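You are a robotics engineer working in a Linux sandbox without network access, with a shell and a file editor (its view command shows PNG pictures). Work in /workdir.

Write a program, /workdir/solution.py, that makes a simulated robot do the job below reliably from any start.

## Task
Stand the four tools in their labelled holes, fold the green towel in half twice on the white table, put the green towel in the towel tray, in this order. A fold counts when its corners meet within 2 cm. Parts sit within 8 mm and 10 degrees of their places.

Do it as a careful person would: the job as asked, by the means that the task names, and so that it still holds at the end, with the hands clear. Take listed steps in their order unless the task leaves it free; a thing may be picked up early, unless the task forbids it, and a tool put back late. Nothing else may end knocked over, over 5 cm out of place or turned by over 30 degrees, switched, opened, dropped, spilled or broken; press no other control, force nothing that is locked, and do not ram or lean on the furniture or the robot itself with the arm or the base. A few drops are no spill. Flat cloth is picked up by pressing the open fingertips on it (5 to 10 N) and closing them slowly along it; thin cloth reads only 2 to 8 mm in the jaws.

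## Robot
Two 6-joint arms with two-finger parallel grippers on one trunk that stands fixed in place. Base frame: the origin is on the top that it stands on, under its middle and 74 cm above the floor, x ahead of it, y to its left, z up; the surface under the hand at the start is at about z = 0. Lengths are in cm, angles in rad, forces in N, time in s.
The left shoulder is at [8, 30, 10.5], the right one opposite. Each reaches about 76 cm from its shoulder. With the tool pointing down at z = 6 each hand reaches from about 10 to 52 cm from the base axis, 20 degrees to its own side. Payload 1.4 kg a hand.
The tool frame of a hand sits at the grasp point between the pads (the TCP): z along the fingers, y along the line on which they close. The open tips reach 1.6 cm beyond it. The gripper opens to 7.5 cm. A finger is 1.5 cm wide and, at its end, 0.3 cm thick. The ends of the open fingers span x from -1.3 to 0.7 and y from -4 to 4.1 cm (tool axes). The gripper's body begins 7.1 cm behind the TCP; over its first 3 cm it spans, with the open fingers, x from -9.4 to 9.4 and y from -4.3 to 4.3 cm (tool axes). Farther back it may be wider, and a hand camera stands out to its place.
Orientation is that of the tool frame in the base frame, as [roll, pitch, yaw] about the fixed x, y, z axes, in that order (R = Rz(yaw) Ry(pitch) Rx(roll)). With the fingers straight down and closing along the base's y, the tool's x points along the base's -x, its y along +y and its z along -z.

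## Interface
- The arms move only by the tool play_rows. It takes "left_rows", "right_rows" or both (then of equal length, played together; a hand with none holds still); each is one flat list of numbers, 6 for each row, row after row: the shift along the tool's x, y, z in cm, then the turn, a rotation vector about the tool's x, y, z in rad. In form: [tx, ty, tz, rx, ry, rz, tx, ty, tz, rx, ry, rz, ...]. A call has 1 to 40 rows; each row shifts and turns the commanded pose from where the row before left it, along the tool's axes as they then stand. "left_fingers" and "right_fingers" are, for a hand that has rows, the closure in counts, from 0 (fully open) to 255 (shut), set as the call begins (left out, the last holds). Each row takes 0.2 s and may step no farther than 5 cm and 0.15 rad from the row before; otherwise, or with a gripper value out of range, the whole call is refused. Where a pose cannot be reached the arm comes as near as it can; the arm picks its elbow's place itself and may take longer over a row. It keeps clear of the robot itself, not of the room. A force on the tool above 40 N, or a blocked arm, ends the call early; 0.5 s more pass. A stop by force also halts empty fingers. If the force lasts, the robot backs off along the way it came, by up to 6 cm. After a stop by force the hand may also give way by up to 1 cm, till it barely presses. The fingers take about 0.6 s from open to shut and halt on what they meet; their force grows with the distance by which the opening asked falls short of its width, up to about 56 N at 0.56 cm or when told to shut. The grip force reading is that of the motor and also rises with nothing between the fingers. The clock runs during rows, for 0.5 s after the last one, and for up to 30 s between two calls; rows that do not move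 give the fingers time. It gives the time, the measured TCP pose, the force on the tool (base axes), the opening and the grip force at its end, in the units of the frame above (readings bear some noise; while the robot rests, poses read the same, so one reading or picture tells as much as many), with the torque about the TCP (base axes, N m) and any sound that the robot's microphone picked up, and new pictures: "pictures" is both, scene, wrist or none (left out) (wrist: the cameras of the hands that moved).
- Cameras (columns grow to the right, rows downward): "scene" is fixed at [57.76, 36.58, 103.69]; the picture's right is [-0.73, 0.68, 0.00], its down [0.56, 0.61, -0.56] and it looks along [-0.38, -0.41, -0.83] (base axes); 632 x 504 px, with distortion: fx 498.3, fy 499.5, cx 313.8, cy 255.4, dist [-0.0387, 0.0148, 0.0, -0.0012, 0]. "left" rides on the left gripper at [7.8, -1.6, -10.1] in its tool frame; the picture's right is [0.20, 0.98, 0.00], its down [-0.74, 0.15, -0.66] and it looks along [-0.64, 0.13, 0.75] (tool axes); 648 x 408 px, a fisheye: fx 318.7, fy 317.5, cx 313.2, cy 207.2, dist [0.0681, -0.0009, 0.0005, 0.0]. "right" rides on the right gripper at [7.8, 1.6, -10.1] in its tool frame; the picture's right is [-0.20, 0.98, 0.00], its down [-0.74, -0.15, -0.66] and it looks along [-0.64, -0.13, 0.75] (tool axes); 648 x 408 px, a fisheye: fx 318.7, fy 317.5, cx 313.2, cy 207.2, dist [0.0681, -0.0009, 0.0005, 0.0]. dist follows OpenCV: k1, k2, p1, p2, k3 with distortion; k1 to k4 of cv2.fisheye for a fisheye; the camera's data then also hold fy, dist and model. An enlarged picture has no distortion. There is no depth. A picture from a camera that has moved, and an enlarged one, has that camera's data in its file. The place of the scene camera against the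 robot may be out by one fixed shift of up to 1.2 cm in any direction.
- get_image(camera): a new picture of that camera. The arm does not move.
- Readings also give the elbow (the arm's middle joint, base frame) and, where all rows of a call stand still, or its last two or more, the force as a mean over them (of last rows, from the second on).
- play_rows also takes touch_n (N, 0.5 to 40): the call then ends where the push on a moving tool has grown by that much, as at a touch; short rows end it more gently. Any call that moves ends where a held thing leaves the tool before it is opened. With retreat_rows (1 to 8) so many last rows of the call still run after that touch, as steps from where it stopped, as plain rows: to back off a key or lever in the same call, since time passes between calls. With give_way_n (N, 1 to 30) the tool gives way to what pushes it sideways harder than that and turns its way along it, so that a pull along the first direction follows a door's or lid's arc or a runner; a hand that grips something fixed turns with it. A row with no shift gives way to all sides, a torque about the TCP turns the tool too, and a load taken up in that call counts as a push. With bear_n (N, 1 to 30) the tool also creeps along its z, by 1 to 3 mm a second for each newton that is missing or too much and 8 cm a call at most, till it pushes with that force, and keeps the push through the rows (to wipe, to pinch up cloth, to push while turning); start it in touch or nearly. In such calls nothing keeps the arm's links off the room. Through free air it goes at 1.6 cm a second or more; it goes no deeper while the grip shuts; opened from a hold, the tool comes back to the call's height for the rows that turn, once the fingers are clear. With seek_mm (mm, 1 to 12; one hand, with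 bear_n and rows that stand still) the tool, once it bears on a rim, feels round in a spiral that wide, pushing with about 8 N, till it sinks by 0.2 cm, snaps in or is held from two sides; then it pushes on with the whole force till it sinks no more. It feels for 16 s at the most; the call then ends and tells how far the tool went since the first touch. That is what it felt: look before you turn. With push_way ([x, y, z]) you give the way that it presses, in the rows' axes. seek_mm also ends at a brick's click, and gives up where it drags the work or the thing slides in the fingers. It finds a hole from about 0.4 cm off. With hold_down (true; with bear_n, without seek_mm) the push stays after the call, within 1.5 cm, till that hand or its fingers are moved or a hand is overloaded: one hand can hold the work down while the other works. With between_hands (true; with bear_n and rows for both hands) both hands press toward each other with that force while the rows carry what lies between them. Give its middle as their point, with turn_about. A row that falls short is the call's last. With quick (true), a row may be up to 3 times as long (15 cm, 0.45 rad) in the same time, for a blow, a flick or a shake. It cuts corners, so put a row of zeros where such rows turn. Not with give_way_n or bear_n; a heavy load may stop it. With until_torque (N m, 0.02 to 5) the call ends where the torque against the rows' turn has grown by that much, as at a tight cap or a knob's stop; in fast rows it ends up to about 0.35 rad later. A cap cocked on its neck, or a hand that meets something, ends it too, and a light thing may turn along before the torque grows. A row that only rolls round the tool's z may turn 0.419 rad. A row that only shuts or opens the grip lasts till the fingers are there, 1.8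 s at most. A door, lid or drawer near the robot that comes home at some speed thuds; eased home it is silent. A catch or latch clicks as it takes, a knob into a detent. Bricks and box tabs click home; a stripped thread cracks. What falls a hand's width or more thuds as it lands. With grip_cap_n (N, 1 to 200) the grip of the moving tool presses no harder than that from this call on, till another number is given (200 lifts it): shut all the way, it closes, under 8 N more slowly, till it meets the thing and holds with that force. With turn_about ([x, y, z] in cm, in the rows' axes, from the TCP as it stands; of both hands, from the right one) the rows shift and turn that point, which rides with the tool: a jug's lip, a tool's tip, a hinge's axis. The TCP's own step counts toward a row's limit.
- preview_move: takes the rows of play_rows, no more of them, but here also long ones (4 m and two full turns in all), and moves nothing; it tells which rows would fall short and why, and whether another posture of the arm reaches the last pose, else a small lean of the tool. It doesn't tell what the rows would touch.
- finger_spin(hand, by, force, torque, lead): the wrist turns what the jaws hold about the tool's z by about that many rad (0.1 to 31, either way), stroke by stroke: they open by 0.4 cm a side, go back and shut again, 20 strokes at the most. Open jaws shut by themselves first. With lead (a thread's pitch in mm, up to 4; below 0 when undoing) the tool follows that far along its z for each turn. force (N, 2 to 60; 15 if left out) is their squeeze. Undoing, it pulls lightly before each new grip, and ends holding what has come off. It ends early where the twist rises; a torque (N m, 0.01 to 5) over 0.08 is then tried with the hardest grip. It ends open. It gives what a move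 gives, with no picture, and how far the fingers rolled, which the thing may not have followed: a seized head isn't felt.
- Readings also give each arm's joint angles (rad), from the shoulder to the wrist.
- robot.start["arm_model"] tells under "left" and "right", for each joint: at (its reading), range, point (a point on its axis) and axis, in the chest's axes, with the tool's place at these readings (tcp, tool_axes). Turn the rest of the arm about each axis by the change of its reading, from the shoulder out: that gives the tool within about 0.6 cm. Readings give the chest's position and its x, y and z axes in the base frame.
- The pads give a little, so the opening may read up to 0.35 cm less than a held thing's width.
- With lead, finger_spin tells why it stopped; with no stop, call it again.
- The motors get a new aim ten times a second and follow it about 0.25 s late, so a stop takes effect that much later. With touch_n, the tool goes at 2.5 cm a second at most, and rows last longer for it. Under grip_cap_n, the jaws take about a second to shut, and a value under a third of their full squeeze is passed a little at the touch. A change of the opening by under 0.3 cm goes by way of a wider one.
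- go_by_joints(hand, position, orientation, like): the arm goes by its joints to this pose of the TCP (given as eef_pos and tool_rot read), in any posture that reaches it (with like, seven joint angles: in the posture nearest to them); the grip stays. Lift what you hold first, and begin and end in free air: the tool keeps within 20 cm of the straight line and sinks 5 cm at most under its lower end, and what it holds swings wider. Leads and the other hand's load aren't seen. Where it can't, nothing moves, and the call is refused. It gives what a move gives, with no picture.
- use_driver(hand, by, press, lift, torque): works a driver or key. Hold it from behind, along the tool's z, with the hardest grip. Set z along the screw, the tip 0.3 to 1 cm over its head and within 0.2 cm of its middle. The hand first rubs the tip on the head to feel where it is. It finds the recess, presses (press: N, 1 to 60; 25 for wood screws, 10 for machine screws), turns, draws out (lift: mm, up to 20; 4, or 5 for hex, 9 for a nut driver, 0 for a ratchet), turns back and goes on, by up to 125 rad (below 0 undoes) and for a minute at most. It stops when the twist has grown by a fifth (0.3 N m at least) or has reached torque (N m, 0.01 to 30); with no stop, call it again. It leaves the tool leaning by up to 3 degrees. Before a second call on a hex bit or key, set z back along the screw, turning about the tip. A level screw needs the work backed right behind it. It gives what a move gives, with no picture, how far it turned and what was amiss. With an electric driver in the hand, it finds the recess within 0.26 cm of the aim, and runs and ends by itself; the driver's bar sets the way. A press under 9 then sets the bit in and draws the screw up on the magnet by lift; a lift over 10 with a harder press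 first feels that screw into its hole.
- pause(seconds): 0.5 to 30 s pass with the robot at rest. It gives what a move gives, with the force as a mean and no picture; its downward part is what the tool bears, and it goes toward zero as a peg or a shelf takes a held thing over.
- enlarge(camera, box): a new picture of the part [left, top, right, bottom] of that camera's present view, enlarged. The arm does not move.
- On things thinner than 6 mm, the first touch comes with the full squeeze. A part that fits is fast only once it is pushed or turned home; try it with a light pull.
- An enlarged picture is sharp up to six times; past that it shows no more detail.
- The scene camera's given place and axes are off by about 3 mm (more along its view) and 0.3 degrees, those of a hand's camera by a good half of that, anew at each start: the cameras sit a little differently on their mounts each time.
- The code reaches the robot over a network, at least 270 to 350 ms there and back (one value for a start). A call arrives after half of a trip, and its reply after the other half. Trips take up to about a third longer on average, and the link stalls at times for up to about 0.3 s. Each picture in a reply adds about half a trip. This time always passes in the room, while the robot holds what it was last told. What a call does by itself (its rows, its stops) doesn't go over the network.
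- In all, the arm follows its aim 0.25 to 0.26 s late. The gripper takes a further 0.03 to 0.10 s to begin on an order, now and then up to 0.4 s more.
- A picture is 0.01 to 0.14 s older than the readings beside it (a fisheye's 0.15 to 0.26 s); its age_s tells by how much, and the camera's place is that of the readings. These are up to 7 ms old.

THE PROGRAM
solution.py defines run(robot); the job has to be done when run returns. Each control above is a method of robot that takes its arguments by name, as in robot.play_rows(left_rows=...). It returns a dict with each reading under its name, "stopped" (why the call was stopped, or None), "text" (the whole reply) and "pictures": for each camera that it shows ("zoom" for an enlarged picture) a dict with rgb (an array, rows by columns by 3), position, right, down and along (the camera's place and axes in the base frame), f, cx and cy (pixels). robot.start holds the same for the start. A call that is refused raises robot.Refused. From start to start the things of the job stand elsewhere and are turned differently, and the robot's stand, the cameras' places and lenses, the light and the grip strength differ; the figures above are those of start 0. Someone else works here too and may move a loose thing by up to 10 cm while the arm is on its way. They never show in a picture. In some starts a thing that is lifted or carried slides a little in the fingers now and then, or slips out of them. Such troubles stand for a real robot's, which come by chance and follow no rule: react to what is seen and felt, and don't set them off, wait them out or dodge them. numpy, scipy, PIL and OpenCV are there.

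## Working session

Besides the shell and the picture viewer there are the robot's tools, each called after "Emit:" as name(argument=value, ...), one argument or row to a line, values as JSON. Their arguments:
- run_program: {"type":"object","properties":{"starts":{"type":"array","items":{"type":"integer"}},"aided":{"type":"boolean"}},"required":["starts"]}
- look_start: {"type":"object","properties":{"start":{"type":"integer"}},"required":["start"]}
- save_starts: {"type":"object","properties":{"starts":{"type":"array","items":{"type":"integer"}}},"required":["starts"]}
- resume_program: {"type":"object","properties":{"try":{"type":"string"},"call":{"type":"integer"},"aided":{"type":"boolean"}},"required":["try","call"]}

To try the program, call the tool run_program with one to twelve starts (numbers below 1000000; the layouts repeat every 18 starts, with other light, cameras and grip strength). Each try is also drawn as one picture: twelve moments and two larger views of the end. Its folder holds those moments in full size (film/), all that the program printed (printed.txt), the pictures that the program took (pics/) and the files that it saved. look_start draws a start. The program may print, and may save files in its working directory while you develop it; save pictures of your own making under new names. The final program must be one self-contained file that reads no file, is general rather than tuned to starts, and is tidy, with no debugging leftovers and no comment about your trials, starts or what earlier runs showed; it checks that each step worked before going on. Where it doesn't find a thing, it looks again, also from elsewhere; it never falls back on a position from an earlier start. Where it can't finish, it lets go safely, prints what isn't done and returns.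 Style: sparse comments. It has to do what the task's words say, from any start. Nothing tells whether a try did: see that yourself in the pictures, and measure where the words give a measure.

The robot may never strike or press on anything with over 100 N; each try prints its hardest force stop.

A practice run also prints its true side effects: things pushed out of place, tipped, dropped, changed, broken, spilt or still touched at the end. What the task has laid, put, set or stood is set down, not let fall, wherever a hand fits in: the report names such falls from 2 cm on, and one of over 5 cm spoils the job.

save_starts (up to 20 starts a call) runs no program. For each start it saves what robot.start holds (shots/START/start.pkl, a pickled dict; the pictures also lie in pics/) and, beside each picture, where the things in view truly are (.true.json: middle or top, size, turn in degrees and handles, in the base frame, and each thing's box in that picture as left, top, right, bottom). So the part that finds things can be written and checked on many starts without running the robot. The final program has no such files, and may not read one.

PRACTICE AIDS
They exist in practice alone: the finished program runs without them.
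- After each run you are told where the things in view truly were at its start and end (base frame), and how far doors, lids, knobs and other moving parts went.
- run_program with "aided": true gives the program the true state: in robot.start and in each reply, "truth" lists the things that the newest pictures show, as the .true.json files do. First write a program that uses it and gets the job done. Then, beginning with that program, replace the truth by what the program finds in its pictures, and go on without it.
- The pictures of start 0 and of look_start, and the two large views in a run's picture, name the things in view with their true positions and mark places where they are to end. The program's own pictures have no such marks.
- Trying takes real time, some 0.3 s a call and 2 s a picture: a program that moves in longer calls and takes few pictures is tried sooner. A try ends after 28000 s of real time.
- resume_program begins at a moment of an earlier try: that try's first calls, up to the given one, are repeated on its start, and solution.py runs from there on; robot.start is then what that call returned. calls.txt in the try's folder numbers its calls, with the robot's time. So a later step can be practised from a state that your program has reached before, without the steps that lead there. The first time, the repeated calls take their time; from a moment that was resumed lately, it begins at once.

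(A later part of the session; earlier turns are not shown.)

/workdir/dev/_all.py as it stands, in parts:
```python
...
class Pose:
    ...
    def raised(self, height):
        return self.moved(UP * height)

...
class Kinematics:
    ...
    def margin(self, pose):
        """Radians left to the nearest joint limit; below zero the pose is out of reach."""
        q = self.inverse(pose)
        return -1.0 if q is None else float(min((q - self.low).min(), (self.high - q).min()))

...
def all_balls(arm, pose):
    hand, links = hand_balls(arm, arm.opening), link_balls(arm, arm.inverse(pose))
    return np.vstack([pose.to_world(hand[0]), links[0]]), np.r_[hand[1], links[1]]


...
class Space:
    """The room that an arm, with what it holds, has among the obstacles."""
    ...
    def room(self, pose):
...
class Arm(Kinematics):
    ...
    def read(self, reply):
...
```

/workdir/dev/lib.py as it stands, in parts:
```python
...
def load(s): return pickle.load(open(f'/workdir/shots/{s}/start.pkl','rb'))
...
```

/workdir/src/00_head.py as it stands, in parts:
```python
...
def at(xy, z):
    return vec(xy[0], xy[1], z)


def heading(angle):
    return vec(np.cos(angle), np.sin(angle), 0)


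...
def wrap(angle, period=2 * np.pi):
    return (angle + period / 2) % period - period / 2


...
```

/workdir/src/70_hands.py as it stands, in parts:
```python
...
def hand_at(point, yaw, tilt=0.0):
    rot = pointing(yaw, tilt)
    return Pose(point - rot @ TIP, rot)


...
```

```bash
cd /workdir; cat src/55_tray.py src/60_cloth.py src/70_hands.py
```

```text
# Tray frame: on the table under its middle, x along its length.
TRAY_HALF, TRAY_HEIGHT, TRAY_FLOOR = vec(13.0, 10.7), 2.5, 0.4
TRAY = box_corners([0, 0, TRAY_HEIGHT / 2], at(TRAY_HALF, TRAY_HEIGHT / 2))
QUADRANTS = np.array([[1, 1, 0], [-1, 1, 0], [-1, -1, 0], [1, -1, 0]])


def tray_contrast(view, shade, middles, yaw, gap):
    """How much darker it is inside the tray's outline than outside, for each place of its middle."""
    corners = (QUADRANTS * at(TRAY_HALF, 0)) @ turn(UP * yaw).T
    sides = []
    for a, b in zip(corners, np.roll(corners, 1, 0)):
        edge, outward = middles[:, None] + np.linspace(a, b, 14)[2:-2], unit(a + b)
        edge[..., 2] = TRAY_HEIGHT * ((view.pos - edge) @ outward < 0)
        steps = sample(shade, view.project(edge + gap * outward)) - sample(shade, view.project(edge - gap * outward))
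        sides.append(np.nan_to_num(np.tanh(steps / 0.8) * view.shows(view.project(edge), 8)).mean(1))
    return np.mean(sides, 0)


def find_tray(view):
    shade = np.log(cv2.GaussianBlur(view.rgb.mean(2).astype(np.float32), (0, 0), 0.7) + 6)
    shade[view.blind | grown(colour_mask(view, "green"), 2)] = np.nan
    middles, yaws = Map(TABLE_LOW + 9, TABLE_HIGH - 6, 1.2).points(), np.arange(0, np.pi, 0.08)
    for gap in (1.0, 0.5, 0.3):
        scores = np.array([tray_contrast(view, shade, middles, yaw, gap) for yaw in yaws])
        turned, placed = np.unravel_index(np.argmax(scores), scores.shape)
        middle, yaw = middles[placed], yaws[turned]
        middles, yaws = Map(middle - gap, middle + gap, gap / 5).points(), yaw + gap * np.linspace(-0.08, 0.08, 9)
    note("tray", middle, np.degrees(yaw), scores.max())
    return Pose(middle, turn(UP * wrap(yaw, np.pi))) if scores.max() > 0.38 else None


TOWEL_SHORT, TOWEL_LONG = 28.0, 38.5
TOWEL_DIAGONAL, TOWEL_AREA = np.hypot(TOWEL_SHORT, TOWEL_LONG), TOWEL_SHORT * TOWEL_LONG
TABLE = Map(TABLE_LOW, TABLE_HIGH + [3, 0], 0.2)


def green_in(view):
    return (grown(colour_mask(view, "green"), 3) & colour_mask(view, "green", 0.8)).astype(np.float32)


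class Corner:
    def __init__(self, pos, inward, angle):
        self.pos, self.inward, self.angle = pos, inward, angle
        self.square = abs(angle - np.pi / 2) < 0.35

    def inset(self, distance):
        return self.pos + distance * self.inward


class Edge:
    """The straight line between two corners of the outline, from the left one to the right one."""

    def __init__(self, shape, ends):
        self.right, self.left = sorted(ends, key=lambda corner: corner.pos[1])
        self.middle, self.length = (self.left.pos + self.right.pos) / 2, norm(self.right.pos - self.left.pos)
        self.along = unit(self.right.pos - self.left.pos)
        self.inward = np.cross(UP, self.along) * np.sign(np.cross(UP, self.along) @ (shape.middle - self.middle))
        self.line = np.linspace(self.left.pos, self.right.pos, 40)
        self.free = shape.depth(self.line) < 1.6


class Shape:
    """The towel's outline on the table."""

    def __init__(self, view, mask):
        self.view, self.mask = view, mask
        inside, outside = (np.maximum(ndimage.distance_transform_edt(part) - 0.5, 0) for part in (mask, ~mask))
        self.depths = ndimage.gaussian_filter((inside - outside) * TABLE.cell, 0.8)
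        self.area = mask.sum() * TABLE.cell ** 2
        self.middle = at(TABLE.xy[mask].mean(0), 0)
        rim = ndimage.gaussian_filter1d(TABLE.low + outline(mask)[:, ::-1] * TABLE.cell, 1.0, axis=0, mode="wrap")
        run = np.r_[0, np.cumsum(np.linalg.norm(np.diff(rim, axis=0), axis=1))]
        steps = np.arange(0, run[-1], 0.2)
        self.rim = np.c_[np.interp(steps, run, rim[:, 0]), np.interp(steps, run, rim[:, 1]), 0 * steps]

    def corners(self, widest=2.4):
        """The outline's outward bends, each with the angle between its sides."""
        before, after = (unit(np.roll(self.rim, steps, 0) - self.rim) for steps in (18, -18))
        angles = np.arccos(np.clip((before * after).sum(1), -1, 1))
        sharpest = np.flatnonzero((angles == ndimage.minimum_filter1d(angles, 25, mode="wrap")) & (angles < widest))
        found = [Corner(self.rim[i], unit(before[i] + after[i]), angles[i]) for i in sharpest]
        return [corner for corner in found if self.depth(corner.inset(0.7)) > 0]

    def depth(self, points):
        """How far inside the outline the points are."""
        cells = TABLE.cells(points)
        return ndimage.map_coordinates(self.depths, cells.reshape(-1, 2).T, order=1, mode="nearest").reshape(cells.shape[:-1])

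    def edges(self, length, slack):
        found = [Edge(self, ends) for ends in combinations(self.corners(), 2)]
        return [edge for edge in found if abs(edge.length - length) < slack and self.depth(edge.line).min() > -2.5]

    def widths(self, edge, margin=2.0):
        """How far the cloth extends from the edge, near each of its ends."""
        starts = np.array([edge.left.pos + margin * edge.along, edge.right.pos - margin * edge.along])
        return (self.depth(starts[:, None] + np.arange(-3, 45, 0.05)[:, None] * edge.inward) > 0).sum(1) * 0.05

    def along_rim(self, start, way, distance):
        """The point of the outline that is this far from the start, in about that direction."""
        reach = self.rim - start
        nearest = np.argmin(abs(np.linalg.norm(reach, axis=1) - distance) - 0.1 * reach @ way)
        return start + distance * unit(reach[nearest])

    def seam(self, edge):
        """How plainly a dark line follows the edge where it crosses the cloth."""
        band = np.linspace(edge.left.pos, edge.right.pos, 300)[:, None] + np.linspace(-2, 2, 61)[:, None] * edge.inward
        shade = np.log(sample(self.view.rgb[..., 1].astype(np.float32), self.view.project(band)) + 8)
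        groove = ndimage.gaussian_filter(shade, (4, 4)) - ndimage.gaussian_filter(shade, (4, 1))
        inside = self.depth(band) > 1.0
        return float((groove * inside).max(1)[inside[:, 30]].mean()) if inside[:, 30].any() else 0.0

    def hand_error(self, view, tip):
        """Shift and turn about the fingertip that make a hand's picture agree with the whole outline."""
        pixels = outline(blobs(green_in(view) > 0.5)[0])[::3]
        pixels = pixels[view.shows(pixels, 3) & (sample(grown(view.blind, 3).astype(np.float32), pixels) == 0)]
        rays = view.rays(pixels)
        rays = rays[rays[:, 2] < -0.3]

        def gaps(x, scale):
            rot = turn(0.05 * x[3:])
            eye, turned = tip + rot @ (view.pos - tip) + 0.7 * x[:3], rays @ rot.T
            hits = eye + turned * (0.2 - eye[2]) / np.minimum(turned[:, 2:], -0.1)
            return np.tanh(self.depth(hits) * rays[:, 2] / scale)

        x = np.zeros(6)
        for scale in (2.0, 0.8, 0.3):
            x = least_squares(lambda x: np.r_[x, 2 * gaps(x, scale)], x).x
        return 0.7 * x[:3], 0.05 * x[3:], np.mean(abs(gaps(x, 0.3)) < 0.7)

    def offset_in(self, view, point, level, slack=2.5):
        """How far off the outline around the point appears in a hand's picture, or None if it looks different."""
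        near = Map(point - 4 - slack, point + 4 + slack, 0.1)
        margin = int(slack / near.cell)
        known = near.picture(view, level, (~view.blind).astype(np.float32))
        seen = (2 * near.picture(view, level, green_in(view)) - 1) * known
        expected = 2 * sample(self.mask.astype(np.float32), TABLE.cells(near.xy)[..., ::-1]) - 1
        weight = np.exp(-((near.xy - point[:2]) ** 2).sum(-1) / 18).astype(np.float32)
        inner = np.s_[margin:-margin, margin:-margin]
        match = cv2.matchTemplate(seen, (expected * weight)[inner], cv2.TM_CCORR)
        match /= cv2.matchTemplate(known, weight[inner], cv2.TM_CCORR) + 1
        shifts = (np.moveaxis(np.indices(match.shape), 0, -1) - margin) * near.cell
        best = np.unravel_index(np.argmax(match - 0.003 * (shifts ** 2).sum(-1)), match.shape)
        note("match", shifts[best], match[best])
        return at(shifts[best], 0) if match[best] > 0.68 and abs(shifts[best]).max() < slack - 0.15 else None


def find_towel(view):
    found = blobs(closed(TABLE.picture(view, 0.2, green_in(view)) > 0.5, 1), 40 / TABLE.cell ** 2)
    return Shape(view, ndimage.binary_fill_holes(found[0])) if found else None


TIP = vec(0.2, 0, 1.6)
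PINCH_PRESS_N, EMPTY = 8, 0.1


def tip_of(arm):
    return arm.pose.to_world(TIP)


def hand_at(point, yaw, tilt=0.0):
    rot = pointing(yaw, tilt)
    return Pose(point - rot @ TIP, rot)


def drawn_back(pose, height):
    """The hand moved along its fingers until its tips are at this height."""
    return pose.moved(pose.rot[:, 2] * (height - pose.to_world(TIP)[2]) / pose.rot[2, 2])


def reaching(arm, point, yaw):
    """The hand with its fingertips at the point, tipped outward as far as it has to be; None if out of reach."""
    outward = bearing(point - arm.base)
    pose = hand_at(point, outward + np.clip(wrap(yaw - outward), -1.9, 1.9))
    return arm.eased(pose, 0.06, TIP, heading(yaw)) or arm.eased(pose, 0.06, TIP)


class Pinch:
    """A place to pinch the cloth. The ridge that it raises runs along the hand's yaw."""

    def __init__(self, point, yaw, jaws):
        self.point, self.yaw, self.jaws = point, wrap(yaw), jaws


class Hands:
    """Pinches, moves and releases cloth."""

    def __init__(self, rig):
        self.rig, self.obstacles, self.holding = rig, [], set()
        self.levels, self.yaws = dict.fromkeys(rig.arms, 0.0), dict.fromkeys(rig.arms, 0.0)

    def other(self, arm):
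        return self.rig.left if arm is self.rig.right else self.rig.right

    def around(self, arm):
        centres, radii = all_balls(self.other(arm), self.other(arm).pose)
        return self.obstacles + [lambda points: (cdist(points, centres) - radii).min(1) - 1.0]

    def stance(self, arm, pinch, spare=0.14):
        """The most upright hand that has both fingertips on the table at the pinch; None if there is none."""
        space = Space(arm, self.obstacles, pinch.jaws)
        for tilt in sorted(np.linspace(-0.45, 0.45, 31), key=abs):
            pose = hand_at(pinch.point, pinch.yaw, tilt)
            if min(arm.margin(pose), arm.margin(pose.raised(1.5)), space.room(pose.raised(0.6))) > spare:
                return pose
        return None

    def either_way(self, arm, pinch):
        options = (pinch, Pinch(pinch.point, pinch.yaw + np.pi, pinch.jaws))
        return next((option for option in options if self.stance(arm, option)), None)

    def pinch(self, shape, pinches, exact=False):
        for arm, pinch in pinches.items():
            self.yaws[arm] = pinch.yaw
            space = Space(arm, self.around(arm), max(pinch.jaws, arm.opening))
            self.rig.travel(space, reaching(arm, pinch.point + 5 * UP, pinch.yaw), jaws=pinch.jaws, rest=1)
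        self.gather({arm: self.aim(arm, shape, pinch, exact) for arm, pinch in pinches.items()})

    def aim(self, arm, shape, pinch, exact):
        """The hand's pose just above the pinch, corrected by what its own camera sees."""
        view = self.rig.hand_view(arm)
        offset, skew = shape.offset_in(view, pinch.point, self.levels[arm] + 0.1), 0.0
        if offset is None:
            raise Failed("the towel is no longer as it was")
        if exact:
            shift, swing, agreement = shape.hand_error(view, at(tip_of(arm), tip_of(arm)[2]))
            note("error", arm.name, shift, np.degrees(swing), agreement)
            offset, skew = -shift, swing[2]
        pose = self.stance(arm, Pinch(at(pinch.point + offset, 0), pinch.yaw - skew, pinch.jaws), 0.06)
        if pose is None:
            raise Failed(f"the {arm.name} hand cannot reach the towel")
        return drawn_back(pose.raised(self.levels[arm]), self.levels[arm] + 1.2)

    def gather(self, aims):
        rig = self.rig
        rig.move({arm: [aim] for arm, aim in aims.items()}, step=1.2)
        rig.settle(aims, 0.15)
        dev_pics(rig, aims, "low")  #DEV
        braces = {arm: arm.braced(aim, PINCH_PRESS_N) for arm, aim in aims.items()}
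        rig.move({arm: [aim] * 4 + [aim.toward(drawn_back(braces[arm], aim.to_world(TIP)[2]), part)
                                    for part in np.linspace(0, 1, 8)] for arm, aim in aims.items()},
                 rest=2, bear_n=PINCH_PRESS_N)
        self.level_fingers(aims)
        for arm in aims:
            self.levels[arm] = np.clip(tip_of(arm)[2] - 0.1, -1.2, 1.2)
        dev_pics(rig, aims, "pressed")  #DEV
        self.stay(aims, rest=3, bear_n=PINCH_PRESS_N, jaws=0, grip_cap_n=7)
        dev_pics(rig, aims, "shut")  #DEV
        note("shut", [(arm.name, arm.opening, tip_of(arm) - at(aims[arm].to_world(TIP), 0)) for arm in aims])
        self.stay(aims, jaws=0, grip_cap_n=P.get("cap", 200))
        note("gripped", [arm.opening for arm in aims])
        self.holding |= set(aims)
        rig.move({arm: [Pose(arm.pose.pos + aim.pos - braces[arm].pos + UP, aim.rot @ braces[arm].rot.T @ arm.pose.rot)]
                  for arm, aim in aims.items()}, step=1.2)
        self.check_hold()

    def level_fingers(self, arms):
        """Leans each pressing hand until its torque shows that both fingertips bear."""
        leans = dict.fromkeys(arms, 0.0)
        for _ in range(7):
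            goals = {}
            for arm in arms:
                ridge = heading(self.yaws[arm])
                torque = arm.torque - np.cross(tip_of(arm) - arm.pose.pos, arm.force) / 100
                share = 200 * (torque @ ridge) / (arm.opening * max(arm.force[2], 4))
                note("  share", arm.name, share, np.degrees(arm.pose.rot[2, 1]), arm.force[2]) if VERBOSE else 0
                if abs(share) > 0.5 and not 0 < abs(leans[arm]) < 0.012:
                    leans[arm] = np.sign(share) * (abs(leans[arm]) / (2 if share * leans[arm] < 0 else 1) or 0.035)
                    goals[arm] = arm.pose.turned(turn(leans[arm] * ridge), tip_of(arm))
            if not goals:
                return
            self.rig.move({arm: [goals.get(arm, arm.pose)] for arm in arms}, rest=2, bear_n=PINCH_PRESS_N)

    def check_hold(self):
        for arm in self.holding:
            if arm.opening < EMPTY:
                raise Failed(f"the {arm.name} hand does not hold the towel")

    def stay(self, arms, **options):
        return self.rig.move({arm: [arm.pose] for arm in arms}, **options)

    def carry(self, tracks, yaws=None, step=2.0, **options):
        """Moves the fingertips through the points in step with each other, turning the hands to the yaws on the way."""
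        tracks = {arm: np.array([tip_of(arm), *points]) for arm, points in tracks.items()}
        run = np.r_[0, np.cumsum(np.max([np.linalg.norm(np.diff(t, axis=0), axis=1) for t in tracks.values()], 0))]
        marks = np.linspace(0, run[-1], int(run[-1] / step) + 2)[1:]
        paths = {}
        for arm, track in tracks.items():
            points = np.transpose([np.interp(marks, run, axis) for axis in track.T])
            turns = np.interp(marks, run[[0, -1]], [self.yaws[arm], (yaws or self.yaws)[arm]])
            paths[arm], self.yaws[arm] = [reaching(arm, *way) for way in zip(points, turns)], turns[-1]
            if not all(paths[arm]):
                raise Failed(f"the {arm.name} hand cannot reach far enough")
        reply = self.rig.move(paths, step=1.5 * step, **options)
        if reply["stopped"]:
            raise Failed(reply["stopped"].split(";")[0])
        self.check_hold()

    def lay(self, ends, yaws, way, drop, drag=4.0, low=0.3):
        """Lets the cloth hang, drop cm long, and draws it down onto the table along way until the hands are at ends."""
        profile = [(drop + drag, drop + 2), (drop - 5, drop - 4), (3, 3.5), (0, low + 1.7), (0, low)]
        tracks = {arm: [end - back * way + (self.levels[arm] + height) * UP for back, height in profile]
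                  for arm, end in ends.items()}
        self.carry({arm: [at(tip_of(arm), max(tip_of(arm)[2], 0.35 * drop)), track[0]] for arm, track in tracks.items()},
                   yaws, rest=3)
        note("hanging", [(arm.opening, tip_of(arm)) for arm in ends], towel_truth())
        if VERBOSE: self.rig.zoom(box_corners(np.mean([tip_of(arm) for arm in ends], 0) - 0.5 * drop * UP, [10, 12 * len(ends), 0.6 * drop]))  #DEV
        self.carry({arm: track[1:3] for arm, track in tracks.items()})
        self.carry({arm: track[3:] for arm, track in tracks.items()}, step=0.6)

    def release(self, jaws=4.5):
        arms, self.holding = [arm for arm in self.rig.arms if arm in self.holding], set()
        if arms:
            self.stay(arms, jaws=jaws, rest=2)
            self.carry({arm: [tip_of(arm) + 6 * UP] for arm in arms})

    def let_go(self):
        """Lowers whatever is still held onto the table, opens and lifts the hands."""
        held = [arm for arm in self.rig.arms if arm in self.holding and arm.opening >= EMPTY and tip_of(arm)[2] > 3]
        self.holding = set()
        with suppress(Failed):
            spots = {arm: at(np.clip(tip_of(arm), [28, -36, 0], [38, -6, 0]), 2) for arm in held}
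            if held:
                self.carry({arm: [at(spot, tip_of(arm)[2]), spot] for arm, spot in spots.items()})
        with suppress(Failed):
            self.holding = {arm for arm in self.rig.arms if arm.opening < 1.5 or tip_of(arm)[2] < 3}
            self.release()
```

```bash
cd /workdir; cat src/80_towel.py; cat dev/log.py; cat dev/e22.py
```

```text
WORK_AREA = Map([18, -50], [50, 6], 5.0).points()
TRAIL_START, TRAIL_WAY = vec(27, -2, 0), heading(-1.28)
AHEAD = heading(0)


def hanging_length(view, tip):
    """How far below the fingertip the hanging towel ends."""
    found = blobs(green_in(view) > 0.5, 200)
    if not found:
        raise Failed("the lifted towel is not to be seen")
    rays = view.rays(pixels_of(found[0]))
    ranges = rays[:, :2] @ (tip - view.pos)[:2] / (rays[:, :2] ** 2).sum(1)
    return tip[2] - view.pos[2] - (ranges * rays[:, 2]).min()


class TowelJob:
    """Each step looks whether the towel lies as the step before should have left it, and declines if it does not."""

    def __init__(self, rig, obstacles):
        self.rig, self.left, self.right = rig, rig.left, rig.right
        self.hands, self.fixtures = Hands(rig), obstacles
        self.steps = [self.lay_by_diagonal, self.open_flap, self.spread, self.fold_once, self.fold_twice, self.put_away,
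                      self.lies_in_tray]
        self.stage, self.tries = 2, [0] * len(self.steps)
        self.tray, self.trailing = None, -AHEAD

    def run(self):
        for _ in range(28):
            try:
                self.advance(self.survey())
            except Failed as problem:
                print("Trying again:", problem)
                self.hands.let_go()
            if self.stage == len(self.steps):
                return

    def advance(self, shape):
        show(shape)  #DEV
        while True:
            self.tries[self.stage] += 1
            dev_stage(self)  #DEV
            if (self.stage == 0 or self.tries[self.stage] <= 4) and self.steps[self.stage](shape):
                break
            self.stage -= 1
        self.stage += 1

    def survey(self):
        """Finds the towel and the tray, with the free arms out of the way."""
        rig, hands, spots = self.rig, self.hands, WORK_AREA
        for attempt in range(3):
            hands.obstacles = self.fixtures + ([] if self.tray is None else [block(self.tray, TRAY)])
            for arm in rig.arms:
                if arm not in hands.holding:
                    rig.stand_aside(arm, spots, hands.around(arm))
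            view = rig.scene_view()
            self.tray, shape = find_tray(view) or self.tray, find_towel(view)
            if shape is None:
                spots = Map(TABLE_LOW + [35 * attempt, 0], TABLE_HIGH - [35 * (attempt == 0), 0], 7.0).points()
                continue
            spots = shape.rim[::12]
            if attempt or hands.holding or not sample(view.blind.astype(np.float32), view.project(spots)).any():
                hands.obstacles = self.fixtures + ([] if self.tray is None else [block(self.tray, TRAY)])
                return find_towel(rig.zoom(np.vstack([spots + 4 * quadrant for quadrant in QUADRANTS]))) or shape
        raise Failed("the towel is not to be seen")

    def trailing_edge(self, shape, length, slack):
        """The straight edge that was drawn along last, which is the one that lies smooth."""
        edges = [edge for edge in shape.edges(length, slack) if edge.free.all()]
        return max(edges, key=lambda edge: edge.middle @ self.trailing, default=None)

    def trail(self, arm):
        """Lets the towel hang from one hand and draws its end onto the table. That end is a corner."""
        hands = self.hands
        hands.carry({arm: [tip_of(arm) + 8 * UP, TRAIL_START + (TOWEL_DIAGONAL + 3) * UP]}, {arm: 0.8}, rest=3)
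        length = np.clip(hanging_length(self.rig.scene_view(), tip_of(arm)), 20, TOWEL_DIAGONAL - 1.5)
        note("hangs", length, towel_truth())
        arc = ((0, 1.08), (0.15, 0.98), (0.45, 0.8), (0.85, 0.6), (0.87, 0.5))
        hands.carry({arm: [TRAIL_START + length * (out * TRAIL_WAY + up * UP) for out, up in arc]}, {arm: -0.1})
        shape = self.survey()
        show(shape)  #DEV
        if not shape.corners():
            raise Failed("no corner shows")
        return shape, min(shape.corners(), key=lambda corner: corner.pos @ TRAIL_WAY + 3 * abs(corner.angle - 1.5))

    def at_corner(self, arm, corner):
        return self.hands.either_way(arm, Pinch(corner.inset(2.2), bearing(corner.inward), 4.5))

    def lay_by_diagonal(self, shape):
        hands, left, right = self.hands, self.left, self.right
        self.tries[1:] = [0] * (len(self.steps) - 1)
        corners = sorted(shape.corners(3.0), key=lambda corner: corner.angle)
        options = [(arm, corner) for arm in (right, left) for corner in corners if self.at_corner(arm, corner)]
        if not options:
            raise Failed("the towel is out of reach")
        arm, corner = options[(self.tries[0] - 1) % min(len(options), 3)]
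        if arm is left:
            hands.pinch(shape, {left: self.at_corner(left, corner)})
            hands.carry({left: [tip_of(left) + 40 * UP, vec(28, -12, 40), vec(28, -12, 6)]})
            hands.release()
            return True
        for _ in range(5):
            if not self.at_corner(right, corner):
                break
            hands.pinch(shape, {right: self.at_corner(right, corner)})
            shape, corner = self.trail(right)
            length = 1.14 * norm(corner.pos - tip_of(right))
            note("trail", length, corner.pos)
            if length > TOWEL_DIAGONAL - 4.5 and self.at_corner(left, corner):
                hands.pinch(shape, {left: self.at_corner(left, corner)})
                along = heading(-1.29)
                ends = {left: vec(14, 1, 0), right: vec(14, 1, 0) + (TOWEL_DIAGONAL - 4.4) * along}
                hands.lay(ends, dict.fromkeys(ends, bearing(along)), heading(np.pi + 0.2), 21)
                hands.release()
                return True
            hands.carry({right: [at(corner.pos + 0.92 * length * TRAIL_WAY, 1.5)]})
            hands.release()
        raise Failed("the towel does not come apart")

    def lay_by_edge(self, shape, edge, left_end, way):
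        """Takes the towel by both ends of a long edge and lays it out; False if they are out of reach."""
        hands, left, right = self.hands, self.left, self.right
        pinches = {arm: hands.either_way(arm, Pinch(corner.inset(2.9), bearing(side * edge.along), 3.5 if corner.square else 4.5))
                   for arm, corner, side in ((left, edge.left, 1), (right, edge.right, -1))}
        if not all(pinches.values()):
            return False
        hands.pinch(shape, pinches)
        along = heading(wrap(bearing(way), np.pi) - np.pi / 2)
        span = norm(pinches[left].point - pinches[right].point) + 1.0
        yaws = {arm: pinch.yaw + wrap(bearing(along) - bearing(edge.along)) for arm, pinch in pinches.items()}
        hands.lay({left: left_end, right: left_end + span * along}, yaws, way, TOWEL_SHORT - 3)
        hands.release()
        self.trailing = -way
        return True

    def open_flap(self, shape):
        """Folded on its diagonal, the towel shows two flaps. The upper one has the long edge that can be seen."""
        flaps = [edge for edge in shape.edges(TOWEL_LONG, 4.5)
                 if edge.left.square and edge.free[:8].all() or edge.right.square and edge.free[-8:].all()]
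        note("flaps", [(e.left.pos[:2], e.right.pos[:2], round(shape.seam(e), 4), round(unit(shape.view.pos - e.middle) @ e.inward, 2)) for e in flaps])
        flaps.sort(key=lambda edge: -edge.free.all().astype(float) - shape.seam(edge) - 0.01 * unit(shape.view.pos - edge.middle) @ edge.inward)
        return shape.area > 0.52 * TOWEL_AREA and any(self.lay_by_edge(shape, edge, vec(43, 0.5, 0), heading(0.08))
                                                      for edge in flaps)

    def spread(self, shape):
        edge = self.trailing_edge(shape, TOWEL_LONG, 3.0)
        edges = sorted([edge for edge in shape.edges(TOWEL_LONG, 3.0) if edge.free.all()], key=lambda edge: edge.middle[0])
        return shape.area > 0.66 * TOWEL_AREA and any(self.lay_by_edge(shape, edge, vec(21.5, 1, 0), heading(np.pi + 0.04))
                                                      for edge in edges)

    def fold_once(self, shape):
        """Lifted by its middle line, the towel hangs in half."""
        hands, left, right = self.hands, self.left, self.right
        edge = self.trailing_edge(shape, TOWEL_LONG, 1.5)
        note("flat?", edge and (edge.length, edge.left.angle, edge.right.angle, shape.widths(edge)))
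        if not (edge and edge.left.square and edge.right.square and min(shape.widths(edge)) > TOWEL_SHORT - 3.5):
            return False
        pinches = {arm: Pinch(shape.along_rim(corner.pos, edge.inward, TOWEL_SHORT / 2) + 1.5 * side * edge.along,
                              bearing(side * edge.along), 3.0)
                   for arm, corner, side in ((left, edge.left, 1), (right, edge.right, -1))}
        if not all(hands.stance(arm, pinch) for arm, pinch in pinches.items()):
            return False
        dev_hover(hands, pinches, edge.inward, 12.5)  #DEV
        hands.pinch(shape, pinches, exact=True)
        along, span = heading(-1.54), norm(pinches[left].point - pinches[right].point) + 1.0
        ends = {left: vec(23, 1, 0), right: vec(23, 1, 0) + span * along}
        hands.lay(ends, {left: bearing(along), right: bearing(-along)}, np.cross(along, UP), TOWEL_SHORT / 2 - 1.5, low=0.8)
        hands.release(2.0)
        self.trailing = AHEAD
        return True

    def fold_twice(self, shape):
        hands, right = self.hands, self.right
        edge = self.trailing_edge(shape, TOWEL_LONG + 0.4, 1.6)
        note("strip?", edge and (edge.length, edge.left.angle, edge.right.angle, shape.widths(edge)), cdiff())
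        if not (edge and max(abs(shape.widths(edge) - TOWEL_SHORT / 2)) < 2.5):
            return False
        pinch = hands.either_way(right, Pinch(edge.middle + shape.widths(edge).mean() / 2 * edge.inward, bearing(-edge.inward), P.get("jaws2", 7.4)))
        if not pinch:
            return False
        dev_hover(hands, {right: pinch}, edge.along, 17.5)  #DEV
        hands.pinch(shape, {right: pinch}, exact=True)
        hands.carry({right: [tip_of(right) + (TOWEL_LONG / 2 + 1) * UP]})
        hands.lay({right: vec(22, -10, 0)}, {right: np.pi / 2}, -AHEAD, TOWEL_LONG / 2 - 1.7, low=1.0)
        hands.release(2.0)
        self.trailing = AHEAD
        return True

    def put_away(self, shape):
        hands, left = self.hands, self.left
        edge = self.trailing_edge(shape, TOWEL_SHORT / 2, 2.5)
        note("pack?", edge and (edge.length, edge.left.angle, edge.right.angle, shape.widths(edge)), cdiff())
        if not (edge and max(abs(shape.widths(edge) - TOWEL_LONG / 2)) < 3):
            return False
        length = shape.widths(edge, edge.length / 2).mean()
        pinch = hands.either_way(left, Pinch(edge.middle + (length - P.get("inset3", 2.7)) * edge.inward, bearing(edge.along), P.get("jaws3", 7.4)))
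        if not pinch:
            return False
        hands.pinch(shape, {left: pinch})
        drop = TOWEL_LONG / 2 - 1.7
        hands.carry({left: [tip_of(left) + [4, 0, 8], at(shape.middle, drop + TRAY_HEIGHT + 4)]})
        self.tray = find_tray(self.rig.scene_view()) or self.tray
        way = -self.tray.rot[:, 0]
        end = self.tray.pos + (TOWEL_LONG / 4 - 0.5) * way + TRAY_FLOOR * UP
        yaw = pinch.yaw + wrap(bearing(way) - bearing(edge.inward))
        hands.carry({left: [at(end - (drop + 2) * way, tip_of(left)[2])]}, {left: yaw})
        hands.lay({left: end}, None, way, drop, drag=2.0, low=1.0)
        hands.release(3.0)
        self.trailing = -way
        return True

    def lies_in_tray(self, shape):
        note("tray?", abs(self.tray.to_local(shape.rim)).max(0), cdiff())
        return True


import pickle as _pk, time as _tm, os as _os, traceback as _tb
np.set_printoptions(precision=2, suppress=True, linewidth=200)
TRUTH = {}
class Logged:
    def __init__(self, robot):
        self._r = robot; self.start = robot.start; self.Refused = robot.Refused; self.n = 0
        self.f = open('log.pkl', 'wb'); self._put('start', {}, robot.start); self.clock = 0
    def _put(self, name, kw, r):
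        for t in r.get('truth') or []: TRUTH[t['name']] = t
        self.clock = r.get('clock', getattr(self, 'clock', 0))
        rr = dict(r)
        rr['pictures'] = {c: {**p, 'rgb': cv2.imencode('.png', p['rgb'], [cv2.IMWRITE_PNG_COMPRESSION, 1])[1]} for c, p in (r.get('pictures') or {}).items()}
        _pk.dump((self.n, name, kw, rr), self.f); self.f.flush()
    def __getattr__(self, name):
        def f(**kw):
            self.n += 1
            r = getattr(self._r, name)(**kw)
            self._put(name, kw, r)
            short = [l for l in r['text'].split('\n') if 'out of reach' in l or 'sound' in l or 'left the' in l]
            if (r['stopped'] and 'touch_n' not in kw) or short: print('   !', self.n, r['stopped'], short)
            return r
        return f
def note(*a):
    print('[%d %.0fs]' % (ROBOT.n, ROBOT.clock), *[round(float(x), 3) if isinstance(x, (float, np.floating)) else x for x in a])
def towel_truth():
    t = TRUTH.get('green towel')
    return (t['own_corners'], t['lies_open'], t['top_z']) if t else None
def truth_of(tool):
    for k, t in TRUTH.items():
        if tool.name in k: return t['centre'], t['tilt'], t['foot_top_z'][0]
def dev_setup(robot):
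    if 'scene' not in robot.start['pictures']: robot.start['pictures'] = robot.get_image(camera='scene')['pictures']
    rig = Rig(robot)
    if robot.start['clock'] < 1: rig.move({a: [a.eased(a.pose.raised(h)) for h in (3, 6)] for a in rig.arms})
    for a in rig.arms:
        if a.opening > 1.5: rig.stand_aside(a, [a.base + [x, y, 0] for x in (-3, 3) for y in (-9, -6, 6, 9)])
    rig.calibrate_scene()
    return rig
RACK_DEV = [rod([15.5, y, 0], [15.5, y, h], r) for y, h, r in ((-53.2, 10.5, 1.8), (-48.4, 8.5, 1.3), (-43.8, 7, 1), (-39.3, 12.6, 1.2))] + [block(Pose([15.5, -46.45, 0], np.eye(3)), RACK_SOLIDS[1][0])]

def show(s):
    cs = s.corners(); note(round(s.area), [(np.round(c.pos[:2], 1).tolist(), round(np.degrees(c.angle))) for c in cs], towel_truth()); return cs
def dev_hands(rig):
    H = Hands(rig); H.obstacles = RACK_DEV
    for a in rig.arms: H.yaws[a] = a.joints[0] - a.joints[5]
    return H
VERBOSE = False
def cdiff():
    if not towel_truth(): return ['']
    c = np.array(towel_truth()[0]); return c[1] - c[0], c[2] - c[3], c[3] - c[0], 'max %.1f %.1f' % (cdist(c[:, :2], c[:, :2]).max(), cdist(c, c).max())
COLLECT = False; EXACT = [False]; STOP_AT = None; MAX_HUNTS = 99
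class Stop(BaseException): pass
def dev_pics(rig, arms, what):
    if COLLECT and EXACT[0]:
        for a in arms: rig.hand_view(a)
        note('pics', what, [tip_of(a) for a in arms], towel_truth())
        if what == 'shut': EXACT[0] = False
def dev_hover(H, pinches, way, d):
    EXACT[0] = True
    if not COLLECT: return
    for a, p in pinches.items():
        for s in (-1, 1):
            try:
                H.rig.travel(Space(a, H.around(a), 4.5), reaching(a, p.point + s * d * way + 3.5 * UP, p.yaw), jaws=p.jaws, rest=1); H.rig.hand_view(a); note('pics hover', a.name, s)
            except Failed as e: print('hover', e)
def dev_stage(job):
    note('==', job.steps[job.stage].__name__, job.tries)
    if job.stage == STOP_AT or job.tries[0] > MAX_HUNTS: raise Stop()
def tail(extra=''):
    print(' ' * 1700); print(extra, towel_truth(), cdiff()[-1] if towel_truth() else '')
P = {}
def spread4():
    c = np.array(towel_truth()[0]); return 'rel', (c - c.mean(0)).round(1).tolist(), 'max %.1f %.1f' % (cdist(c[:, :2], c[:, :2]).max(), cdist(c, c).max())
_note = note
def note(*a):
    import io, contextlib
    b = io.StringIO()
    with contextlib.redirect_stdout(b): _note(*a)
    import re
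    print(re.sub(r'(\d\.\d{3})\d+', r'\1', b.getvalue().replace('np.float64', '').replace('array', '').rstrip()))
P.update(cap=12)
def C(): return np.array(towel_truth()[0])
def run(robot):
    rig = dev_setup(robot); L, R = rig.arms
    job = TowelJob(rig, RACK_DEV); H = job.hands
    s = job.survey()
    def pic(): rig.zoom(box_corners([28, -10, 6], [12, 18, 8]))
    H.pinch(s, {R: Pinch(vec(33.3, 1.0, 0), 1.63, 3.2), L: Pinch(vec(20.9, 1.0, 0), -1.51, 3.2)})
    rig.hand_view(R); note(C())
    def go(way, **k): H.carry({L: [vec(21.3 + x, y, z) for x, y, z in way], R: [vec(32.6 + x, y + 0.2, z) for x, y, z in way]}, **k)
    go([(0, 1, 6), (0, 0, 17)], rest=2); pic(); note(L.opening, R.opening, C())
    go([(0, -6, 14), (0.4, -12, 8), (0.6, -15, 4)], rest=1); rig.hand_view(R); rig.hand_view(L); note(C())
    y = C()[:2, 1].mean() + 1.6
    go([(0.8, y, 2.0), (0.8, y, 1.0)], step=0.6, rest=1); rig.hand_view(R); pic(); note(tip_of(R), C())
    H.release(3.2); rig.hand_view(R)
    job.survey(); note(C(), *spread4())
```

```bash
cd /workdir; cat dev/lib.py; cat build.py; cat dev/mz.py; cat dev/last.sh; cat dev/ed.py; ls runs | tail -20
```

```text
import glob,pickle,json,os,sys
_src=''.join(open(f).read() for f in sorted(glob.glob('/workdir/src/*.py')))
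exec(compile(_src,'/workdir/dev/_all.py','exec'))
open('/workdir/dev/_all.py','w').write(_src)
np.set_printoptions(precision=2,suppress=True,linewidth=200)
def load(s): return pickle.load(open(f'/workdir/shots/{s}/start.pkl','rb'))
def truth(s,cam='scene'): return {t['name']:t for t in json.load(open(f'/workdir/shots/{s}/pics/000_{cam}.true.json'))['things']}
def pic(path):
    d=json.load(open(path[:-4]+'.json')); d['rgb']=cv2.imread(path)[:,:,::-1].copy(); return d
def save(name,rgb): cv2.imwrite('/workdir/v/'+name+'.png',rgb[:,:,::-1] if rgb.ndim==3 else rgb)
def tile(ims,cols):
    ims=[i if i.ndim==3 else np.dstack([i]*3) for i in ims]
    h=max(i.shape[0] for i in ims); w=max(i.shape[1] for i in ims)
    ims=[cv2.copyMakeBorder(i,0,h-i.shape[0],0,w-i.shape[1],0) for i in ims]
    while len(ims)%cols: ims.append(np.zeros_like(ims[0]))
    return np.vstack([np.hstack(ims[i:i+cols]) for i in range(0,len(ims),cols)])
def poly(im,px,col=(255,0,0),closed=True,th=1):
    cv2.polylines(im,[np.round(np.clip(px,-3000,3000)*16).astype(np.int32)],closed,col,th,cv2.LINE_AA,4)
def note(*a): print(*a)
def rundir(k): return glob.glob('/workdir/runs/%03d_*'%k)[0] if isinstance(k,int) else '/workdir/runs/%03d_start%d'%k
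def readlog(k,decode=True):
    out=[]
    with open(rundir(k)+'/log.pkl','rb') as f:
        while True:
            try: e=pickle.load(f)
            except Exception: break
            if decode:
                for p in e[3]['pictures'].values(): p['rgb']=cv2.imdecode(p['rgb'],1)
            out.append(e)
    return out
def tr(r): return {t['name']:t for t in r.get('truth') or []}
def label(im,s): cv2.putText(im,str(s),(4,16),0,0.55,(255,0,0),2); return im
def hview(L,n,side='right'):
    v=View(L[n][3]['pictures'][side]); m=n
    while side+'_eef_pos' not in L[m][3]: m-=1
    arm=Arm(side,L[0][3]); arm.read(L[m][3]); o=arm.opening
    v.blind=grown(np.any([v.covered_by(arm.pose.to_world(p)) for p in [finger_points(o,1),finger_points(o,-1),PALM]],0),5)
    return v,arm
def crop(v,pts,draw,scale=3,pad=25,mask=None):
    px=v.project(pts); lo=np.maximum(px.min(0)-pad,0).astype(int); hi=np.minimum(px.max(0)+pad,v.size).astype(int)
    im=v.rgb[lo[1]:hi[1],lo[0]:hi[0]]; im=np.clip(im*(190/np.percentile(v.rgb,90)),0,255).astype(np.uint8)
    im=cv2.resize(im,None,fx=scale,fy=scale,interpolation=cv2.INTER_CUBIC)
    if mask is not None:
        m=cv2.resize(mask[lo[1]:hi[1],lo[0]:hi[0]].astype(np.uint8),None,fx=scale,fy=scale,interpolation=cv2.INTER_NEAREST)
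        cv2.drawContours(im,cv2.findContours(m,cv2.RETR_LIST,cv2.CHAIN_APPROX_NONE)[0],-1,(0,255,0),1)
    for p in draw: poly(im,(cv2.convexHull(v.project(p).astype(np.float32))[:,0]-lo+0.5)*scale-0.5,(0,0,255))
    return im
class Fake:
    """kinematics only"""
    def __init__(s,d):
        s.start=d; s.arms={n:Arm(n,d) for n in ('left','right')}; s.rows=0; s.worst=9
    def get_image(s,camera): return {'pictures':s.start['pictures']}
    def play_rows(s,**k):
        r={'stopped':None}
        for n,a in s.arms.items():
            for row in np.reshape(k.get(n+'_rows',[]),(-1,6)):
                a.pose=Pose(a.pose.to_world(row[:3]),a.pose.rot@turn(row[3:])); s.rows+=1; s.worst=min(s.worst,a.margin(a.pose))
            if n+'_fingers' in k: a.opening=7.5*(1-k[n+'_fingers']/255)
            q=np.zeros(7); q[a.USED]=a.inverse(a.pose)*a.sign+a.ZERO
            r.update({n+'_eef_pos':a.pose.pos,n+'_tool_rot':Rotation.from_matrix(a.pose.rot).as_euler('xyz'),n+'_joint angles':q,n+'_ft_force':[0,0,0],n+'_gripper_width':a.opening})
        return r
VERBOSE = False
import glob,sys,re
# build.py final | build.py dev [experiment file]
src=''.join(open(f).read() for f in sorted(glob.glob('/workdir/src/*.py')))
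if sys.argv[1]=='final':
    src=''.join(l for l in src.splitlines(True) if not re.match(r'\s*note\(',l) and not l.rstrip().endswith('#DEV'))
    src=src.rstrip()+'\n'
else:
    src+=open('/workdir/dev/log.py').read()
    if len(sys.argv)>2: src+='\n'+open(sys.argv[2]).read()
    src+='''
_run = run
def run(robot):
    global ROBOT
    ROBOT = Logged(robot); t = _tm.time()
    try: _run(ROBOT)
    finally: print('real time %.0f cpu %.0f' % (_tm.time() - t, _tm.process_time()))
'''
compile(src,'solution.py','exec')
open('/workdir/solution.py','w').write(src)
# mz.py cols scale files... : crop each picture round the green
import sys,cv2,numpy as np
cols,size=int(sys.argv[1]),int(sys.argv[2]); ims=[]
for f in sys.argv[3:]:
    im=cv2.imread(f); h=cv2.cvtColor(im,cv2.COLOR_BGR2HSV)
    m=cv2.morphologyEx(((h[...,0]>38)&(h[...,0]<70)&(h[...,1]>80)&(h[...,2]>25)).astype(np.uint8),cv2.MORPH_OPEN,np.ones((7,7)))
    x,y,w,hh=cv2.boundingRect(m) if m.any() else (0,0,im.shape[1],im.shape[0])
    W=max(w+40,int((hh+40)*4/3)); s=size/W
    o=cv2.warpAffine(im,np.float32([[s,0,size/2-s*(x+w/2)],[0,s,size*3/8-s*(y+hh/2)]]),(size,size*3//4),flags=cv2.INTER_CUBIC)
    p=f.split('/'); cv2.putText(o,p[1][9:]+' '+p[-1][:-4],(4,14),0,0.45,(0,0,255),1); ims.append(o)
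while len(ims)%cols: ims.append(np.zeros_like(ims[0]))
cv2.imwrite('/workdir/v/m.png',np.vstack([np.hstack(ims[i:i+cols]) for i in range(0,len(ims),cols)]))
#!/bin/bash
# last.sh cols size n [pattern] : montage of the last n pictures of the newest run
d=$(ls -d /workdir/runs/* | tail -1); cd /workdir
python3 dev/mz.py $1 $2 $(ls ${d#/workdir/}/pics/*${4:-zoom}.png | sort -V | tail -$3)
def sub(f,*pairs):
    p='/workdir/src/'+f; s=open(p).read()
    for a,b in zip(pairs[::2],pairs[1::2]):
        assert s.count(a)==1,(s.count(a),a)
        s=s.replace(a,b)
    open(p,'w').write(s)
def setdef(f,name,new):
    """replace a function or method by name"""
    import re
    p='/workdir/src/'+f; L=open(p).read().split('\n')
    idx=[i for i,l in enumerate(L) if re.match(r'\s*(def|class) '+name+r'\b',l)]; assert len(idx)==1,(name,idx)
    i=idx[0]; ind=len(L[i])-len(L[i].lstrip()); j=i+1
    while j<len(L) and (not L[j].strip() or len(L[j])-len(L[j].lstrip())>ind): j+=1
    while not L[j-1].strip(): j-=1
    if not new.strip():
        while not L[i-1].strip() and i>0: i-=1
    L[i:j]=new.strip('\n').split('\n') if new.strip() else []
    open(p,'w').write('\n'.join(L))
019_start4
020_start4
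021_start4
022_start4
023_start4
024_start4
025_start4
026_start4
027_start4
028_start4
029_start4
030_start4
031_start4
032_start4
033_start4
034_start4
035_start4
036_start4
037_start4
038_start4
```

```bash
cd /workdir; cat > dev/a31.py <<'EOF'
exec(open('/workdir/dev/lib.py').read())
d=load(4); L,R=Arm('left',d),Arm('right',d); L.opening=R.opening=3.2
def cands(arm,p,yaws):
    out=[]; sp=Space(arm,[],3.2)
    for y in yaws:
        for t in np.arange(-0.45,0.46,0.075):
            pose=hand_at(p,y,t)
            if arm.margin(pose)>0.1 and sp.room(pose.raised(0.6))>0.3: out.append((y,t,all_balls(arm,pose),arm.margin(pose)))
    return out
def best(pl,pr,yl,yr,n=3):
    res=[]
    for a in cands(L,pl,yl):
        for b in cands(R,pr,yr):
            c=(cdist(a[2][0],b[2][0])-a[2][1][:,None]-b[2][1]).min()
            res.append((min(c,2)-2*max(abs(a[1]),abs(b[1]))-abs(a[1])-abs(b[1]),c,a[0],a[1],b[0],b[1],a[3],b[3]))
    return np.array(sorted(res,reverse=True)[:n])[:,1:] if res else None
for mid in ([27,1],[22,0],[32,-4],[22,-8]):
  for ang in (0,0.5,1.0,1.57,2.1,2.6,3.14):
    e=heading(ang); pl=at(mid,0)+5.75*e; pr=at(mid,0)-5.75*e
    print(mid,ang,'end',best(pl,pr,[wrap(ang),wrap(ang+np.pi)],[wrap(ang),wrap(ang+np.pi)],1),'side',best(pl,pr,[wrap(ang+1.57),wrap(ang-1.57)],[wrap(ang+1.57),wrap(ang-1.57)],1))
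EOF
python3 dev/a31.py
```

```text
[27, 1] 0 end [[ 1.49  0.    0.3  -3.14 -0.45  0.74  0.38]] side [[ 0.74 -1.57  0.23  1.57  0.23  0.68  0.8 ]]
[27, 1] 0.5 end [[ 2.26  0.5  -0.45  0.5   0.3   0.29  0.89]] side [[ 1.96 -1.07  0.08  2.07  0.08  0.57  0.64]]
[27, 1] 1.0 end [[ 2.45  1.   -0.45  1.    0.38  0.65  0.86]] side [[ 1.95 -0.57  0.08  2.57  0.    0.63  0.61]]
[27, 1] 1.57 end [[ 0.15 -1.57  0.45  1.57  0.38  0.84  0.93]] side [[ 2.25  0.   -0.3   0.    0.3   0.33  0.81]]
[27, 1] 2.1 end [[ 2.4  -1.04  0.38 -1.04 -0.45  0.8   0.54]] side [[ 1.61 -2.61  0.    0.53  0.    0.53  0.51]]
[27, 1] 2.6 end [[ 2.26 -0.54  0.3  -0.54 -0.45  0.91  0.31]] side [[ 1.97 -2.11  0.    1.03  0.08  0.62  0.55]]
[27, 1] 3.14 end [[ 1.49  3.14 -0.45 -0.    0.3   0.37  0.7 ]] side [[ 0.86 -1.57  0.15  1.57  0.3   0.73  0.74]]
[22, 0] 0 end [[ 1.36  0.   -0.38  0.    0.23  0.14  0.69]] side [[ 1.47 -1.57  0.15  1.57  0.23  0.66  0.84]]
[22, 0] 0.5 end [[ 2.08  0.5  -0.45  0.5   0.23  0.42  0.81]] side [[ 1.86 -1.07  0.    2.07  0.    0.52  0.62]]
[22, 0] 1.0 end [[ 2.62  1.   -0.45  1.    0.38  0.53  0.73]] side [[ 2.12 -0.57  0.    2.57  0.08  0.58  0.66]]
[22, 0] 1.57 end [[ 0.03 -1.57  0.45  1.57  0.45  0.73  0.73]] side [[ 2.03  3.14 -0.15  0.    0.08  0.14  0.68]]
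[22, 0] 2.1 end [[ 2.54 -1.04  0.38 -1.04 -0.45  0.73  0.49]] side [[ 2.19 -2.61  0.08  0.53  0.    0.65  0.58]]
[22, 0] 2.6 end [[ 1.97 -0.54  0.23 -0.54 -0.45  0.82  0.45]] side [[ 2.27 -2.11  0.    1.03  0.08  0.63  0.63]]
[22, 0] 3.14 end [[ 1.36 -0.    0.23 -0.   -0.38  0.69  0.15]] side [[ 1.48 -1.57  0.23  1.57  0.15  0.84  0.66]]
[32, -4] 0 end [[ 1.49  0.    0.3  -3.14 -0.45  0.49  0.15]] side [[-0.42 -1.57  0.23  1.57  0.15  0.39  0.72]]
[32, -4] 0.5 end [[ 1.13  0.5  -0.3   0.5   0.45  0.15  0.77]] side [[ 1.43 -1.07  0.15  2.07  0.    0.46  0.61]]
[32, -4] 1.0 end [[ 2.4   1.   -0.45  1.    0.38  0.58  0.84]] side [[ 2.02 -0.57  0.    2.57  0.    0.34  0.38]]
[32, -4] 1.57 end [[ 2.05 -1.57  0.3  -1.57 -0.45  0.78  0.15]] side [[ 2.36  0.    0.3   0.   -0.3   0.76  0.25]]
[32, -4] 2.1 end [[ 2.39 -1.04  0.38 -1.04 -0.45  1.    0.58]] side [[ 1.76 -2.61  0.    0.53  0.    0.47  0.49]]
[32, -4] 2.6 end [[ 2.26 -0.54  0.3  -0.54 -0.45  0.86  0.17]] side [[ 1.46 -2.11  0.08  1.03  0.15  0.55  0.64]]
[32, -4] 3.14 end [[ 1.49  3.14 -0.45 -0.    0.3   0.23  0.75]] side [[ 0.29 -1.57  0.23  1.57  0.23  0.71  0.62]]
[22, -8] 0 end [[-0.7   0.    0.08 -3.14  0.08  0.39  0.18]] side [[ 1.22 -1.57  0.23  1.57  0.15  0.6   0.79]]
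[22, -8] 0.5 end [[ 2.26  0.5  -0.45  0.5   0.3   0.37  0.61]] side [[ 2.17 -1.07  0.08  2.07  0.    0.47  0.67]]
[22, -8] 1.0 end [[ 1.17  1.   -0.45  1.    0.3   0.31  0.57]] side [[ 2.08 -0.57  0.08  2.57  0.    0.54  0.63]]
[22, -8] 1.57 end [[ 2.64 -1.57  0.38 -1.57 -0.45  0.97  0.21]] side [[ 1.99  3.14  0.    0.   -0.07  0.15  0.62]]
[22, -8] 2.1 end [[ 2.65 -1.04  0.38 -1.04 -0.45  1.02  0.7 ]] side [[ 2.08 -2.61  0.08  0.53  0.    0.58  0.65]]
[22, -8] 2.6 end [[ 2.08 -0.54  0.23 -0.54 -0.45  0.73  0.44]] side [[ 2.   -2.11  0.08  1.03  0.    0.57  0.62]]
[22, -8] 3.14 end [[ 2.17 -0.    0.45 -0.   -0.38  0.62  0.26]] side [[ 1.67 -1.57  0.3   1.57  0.15  0.85  0.73]]
```

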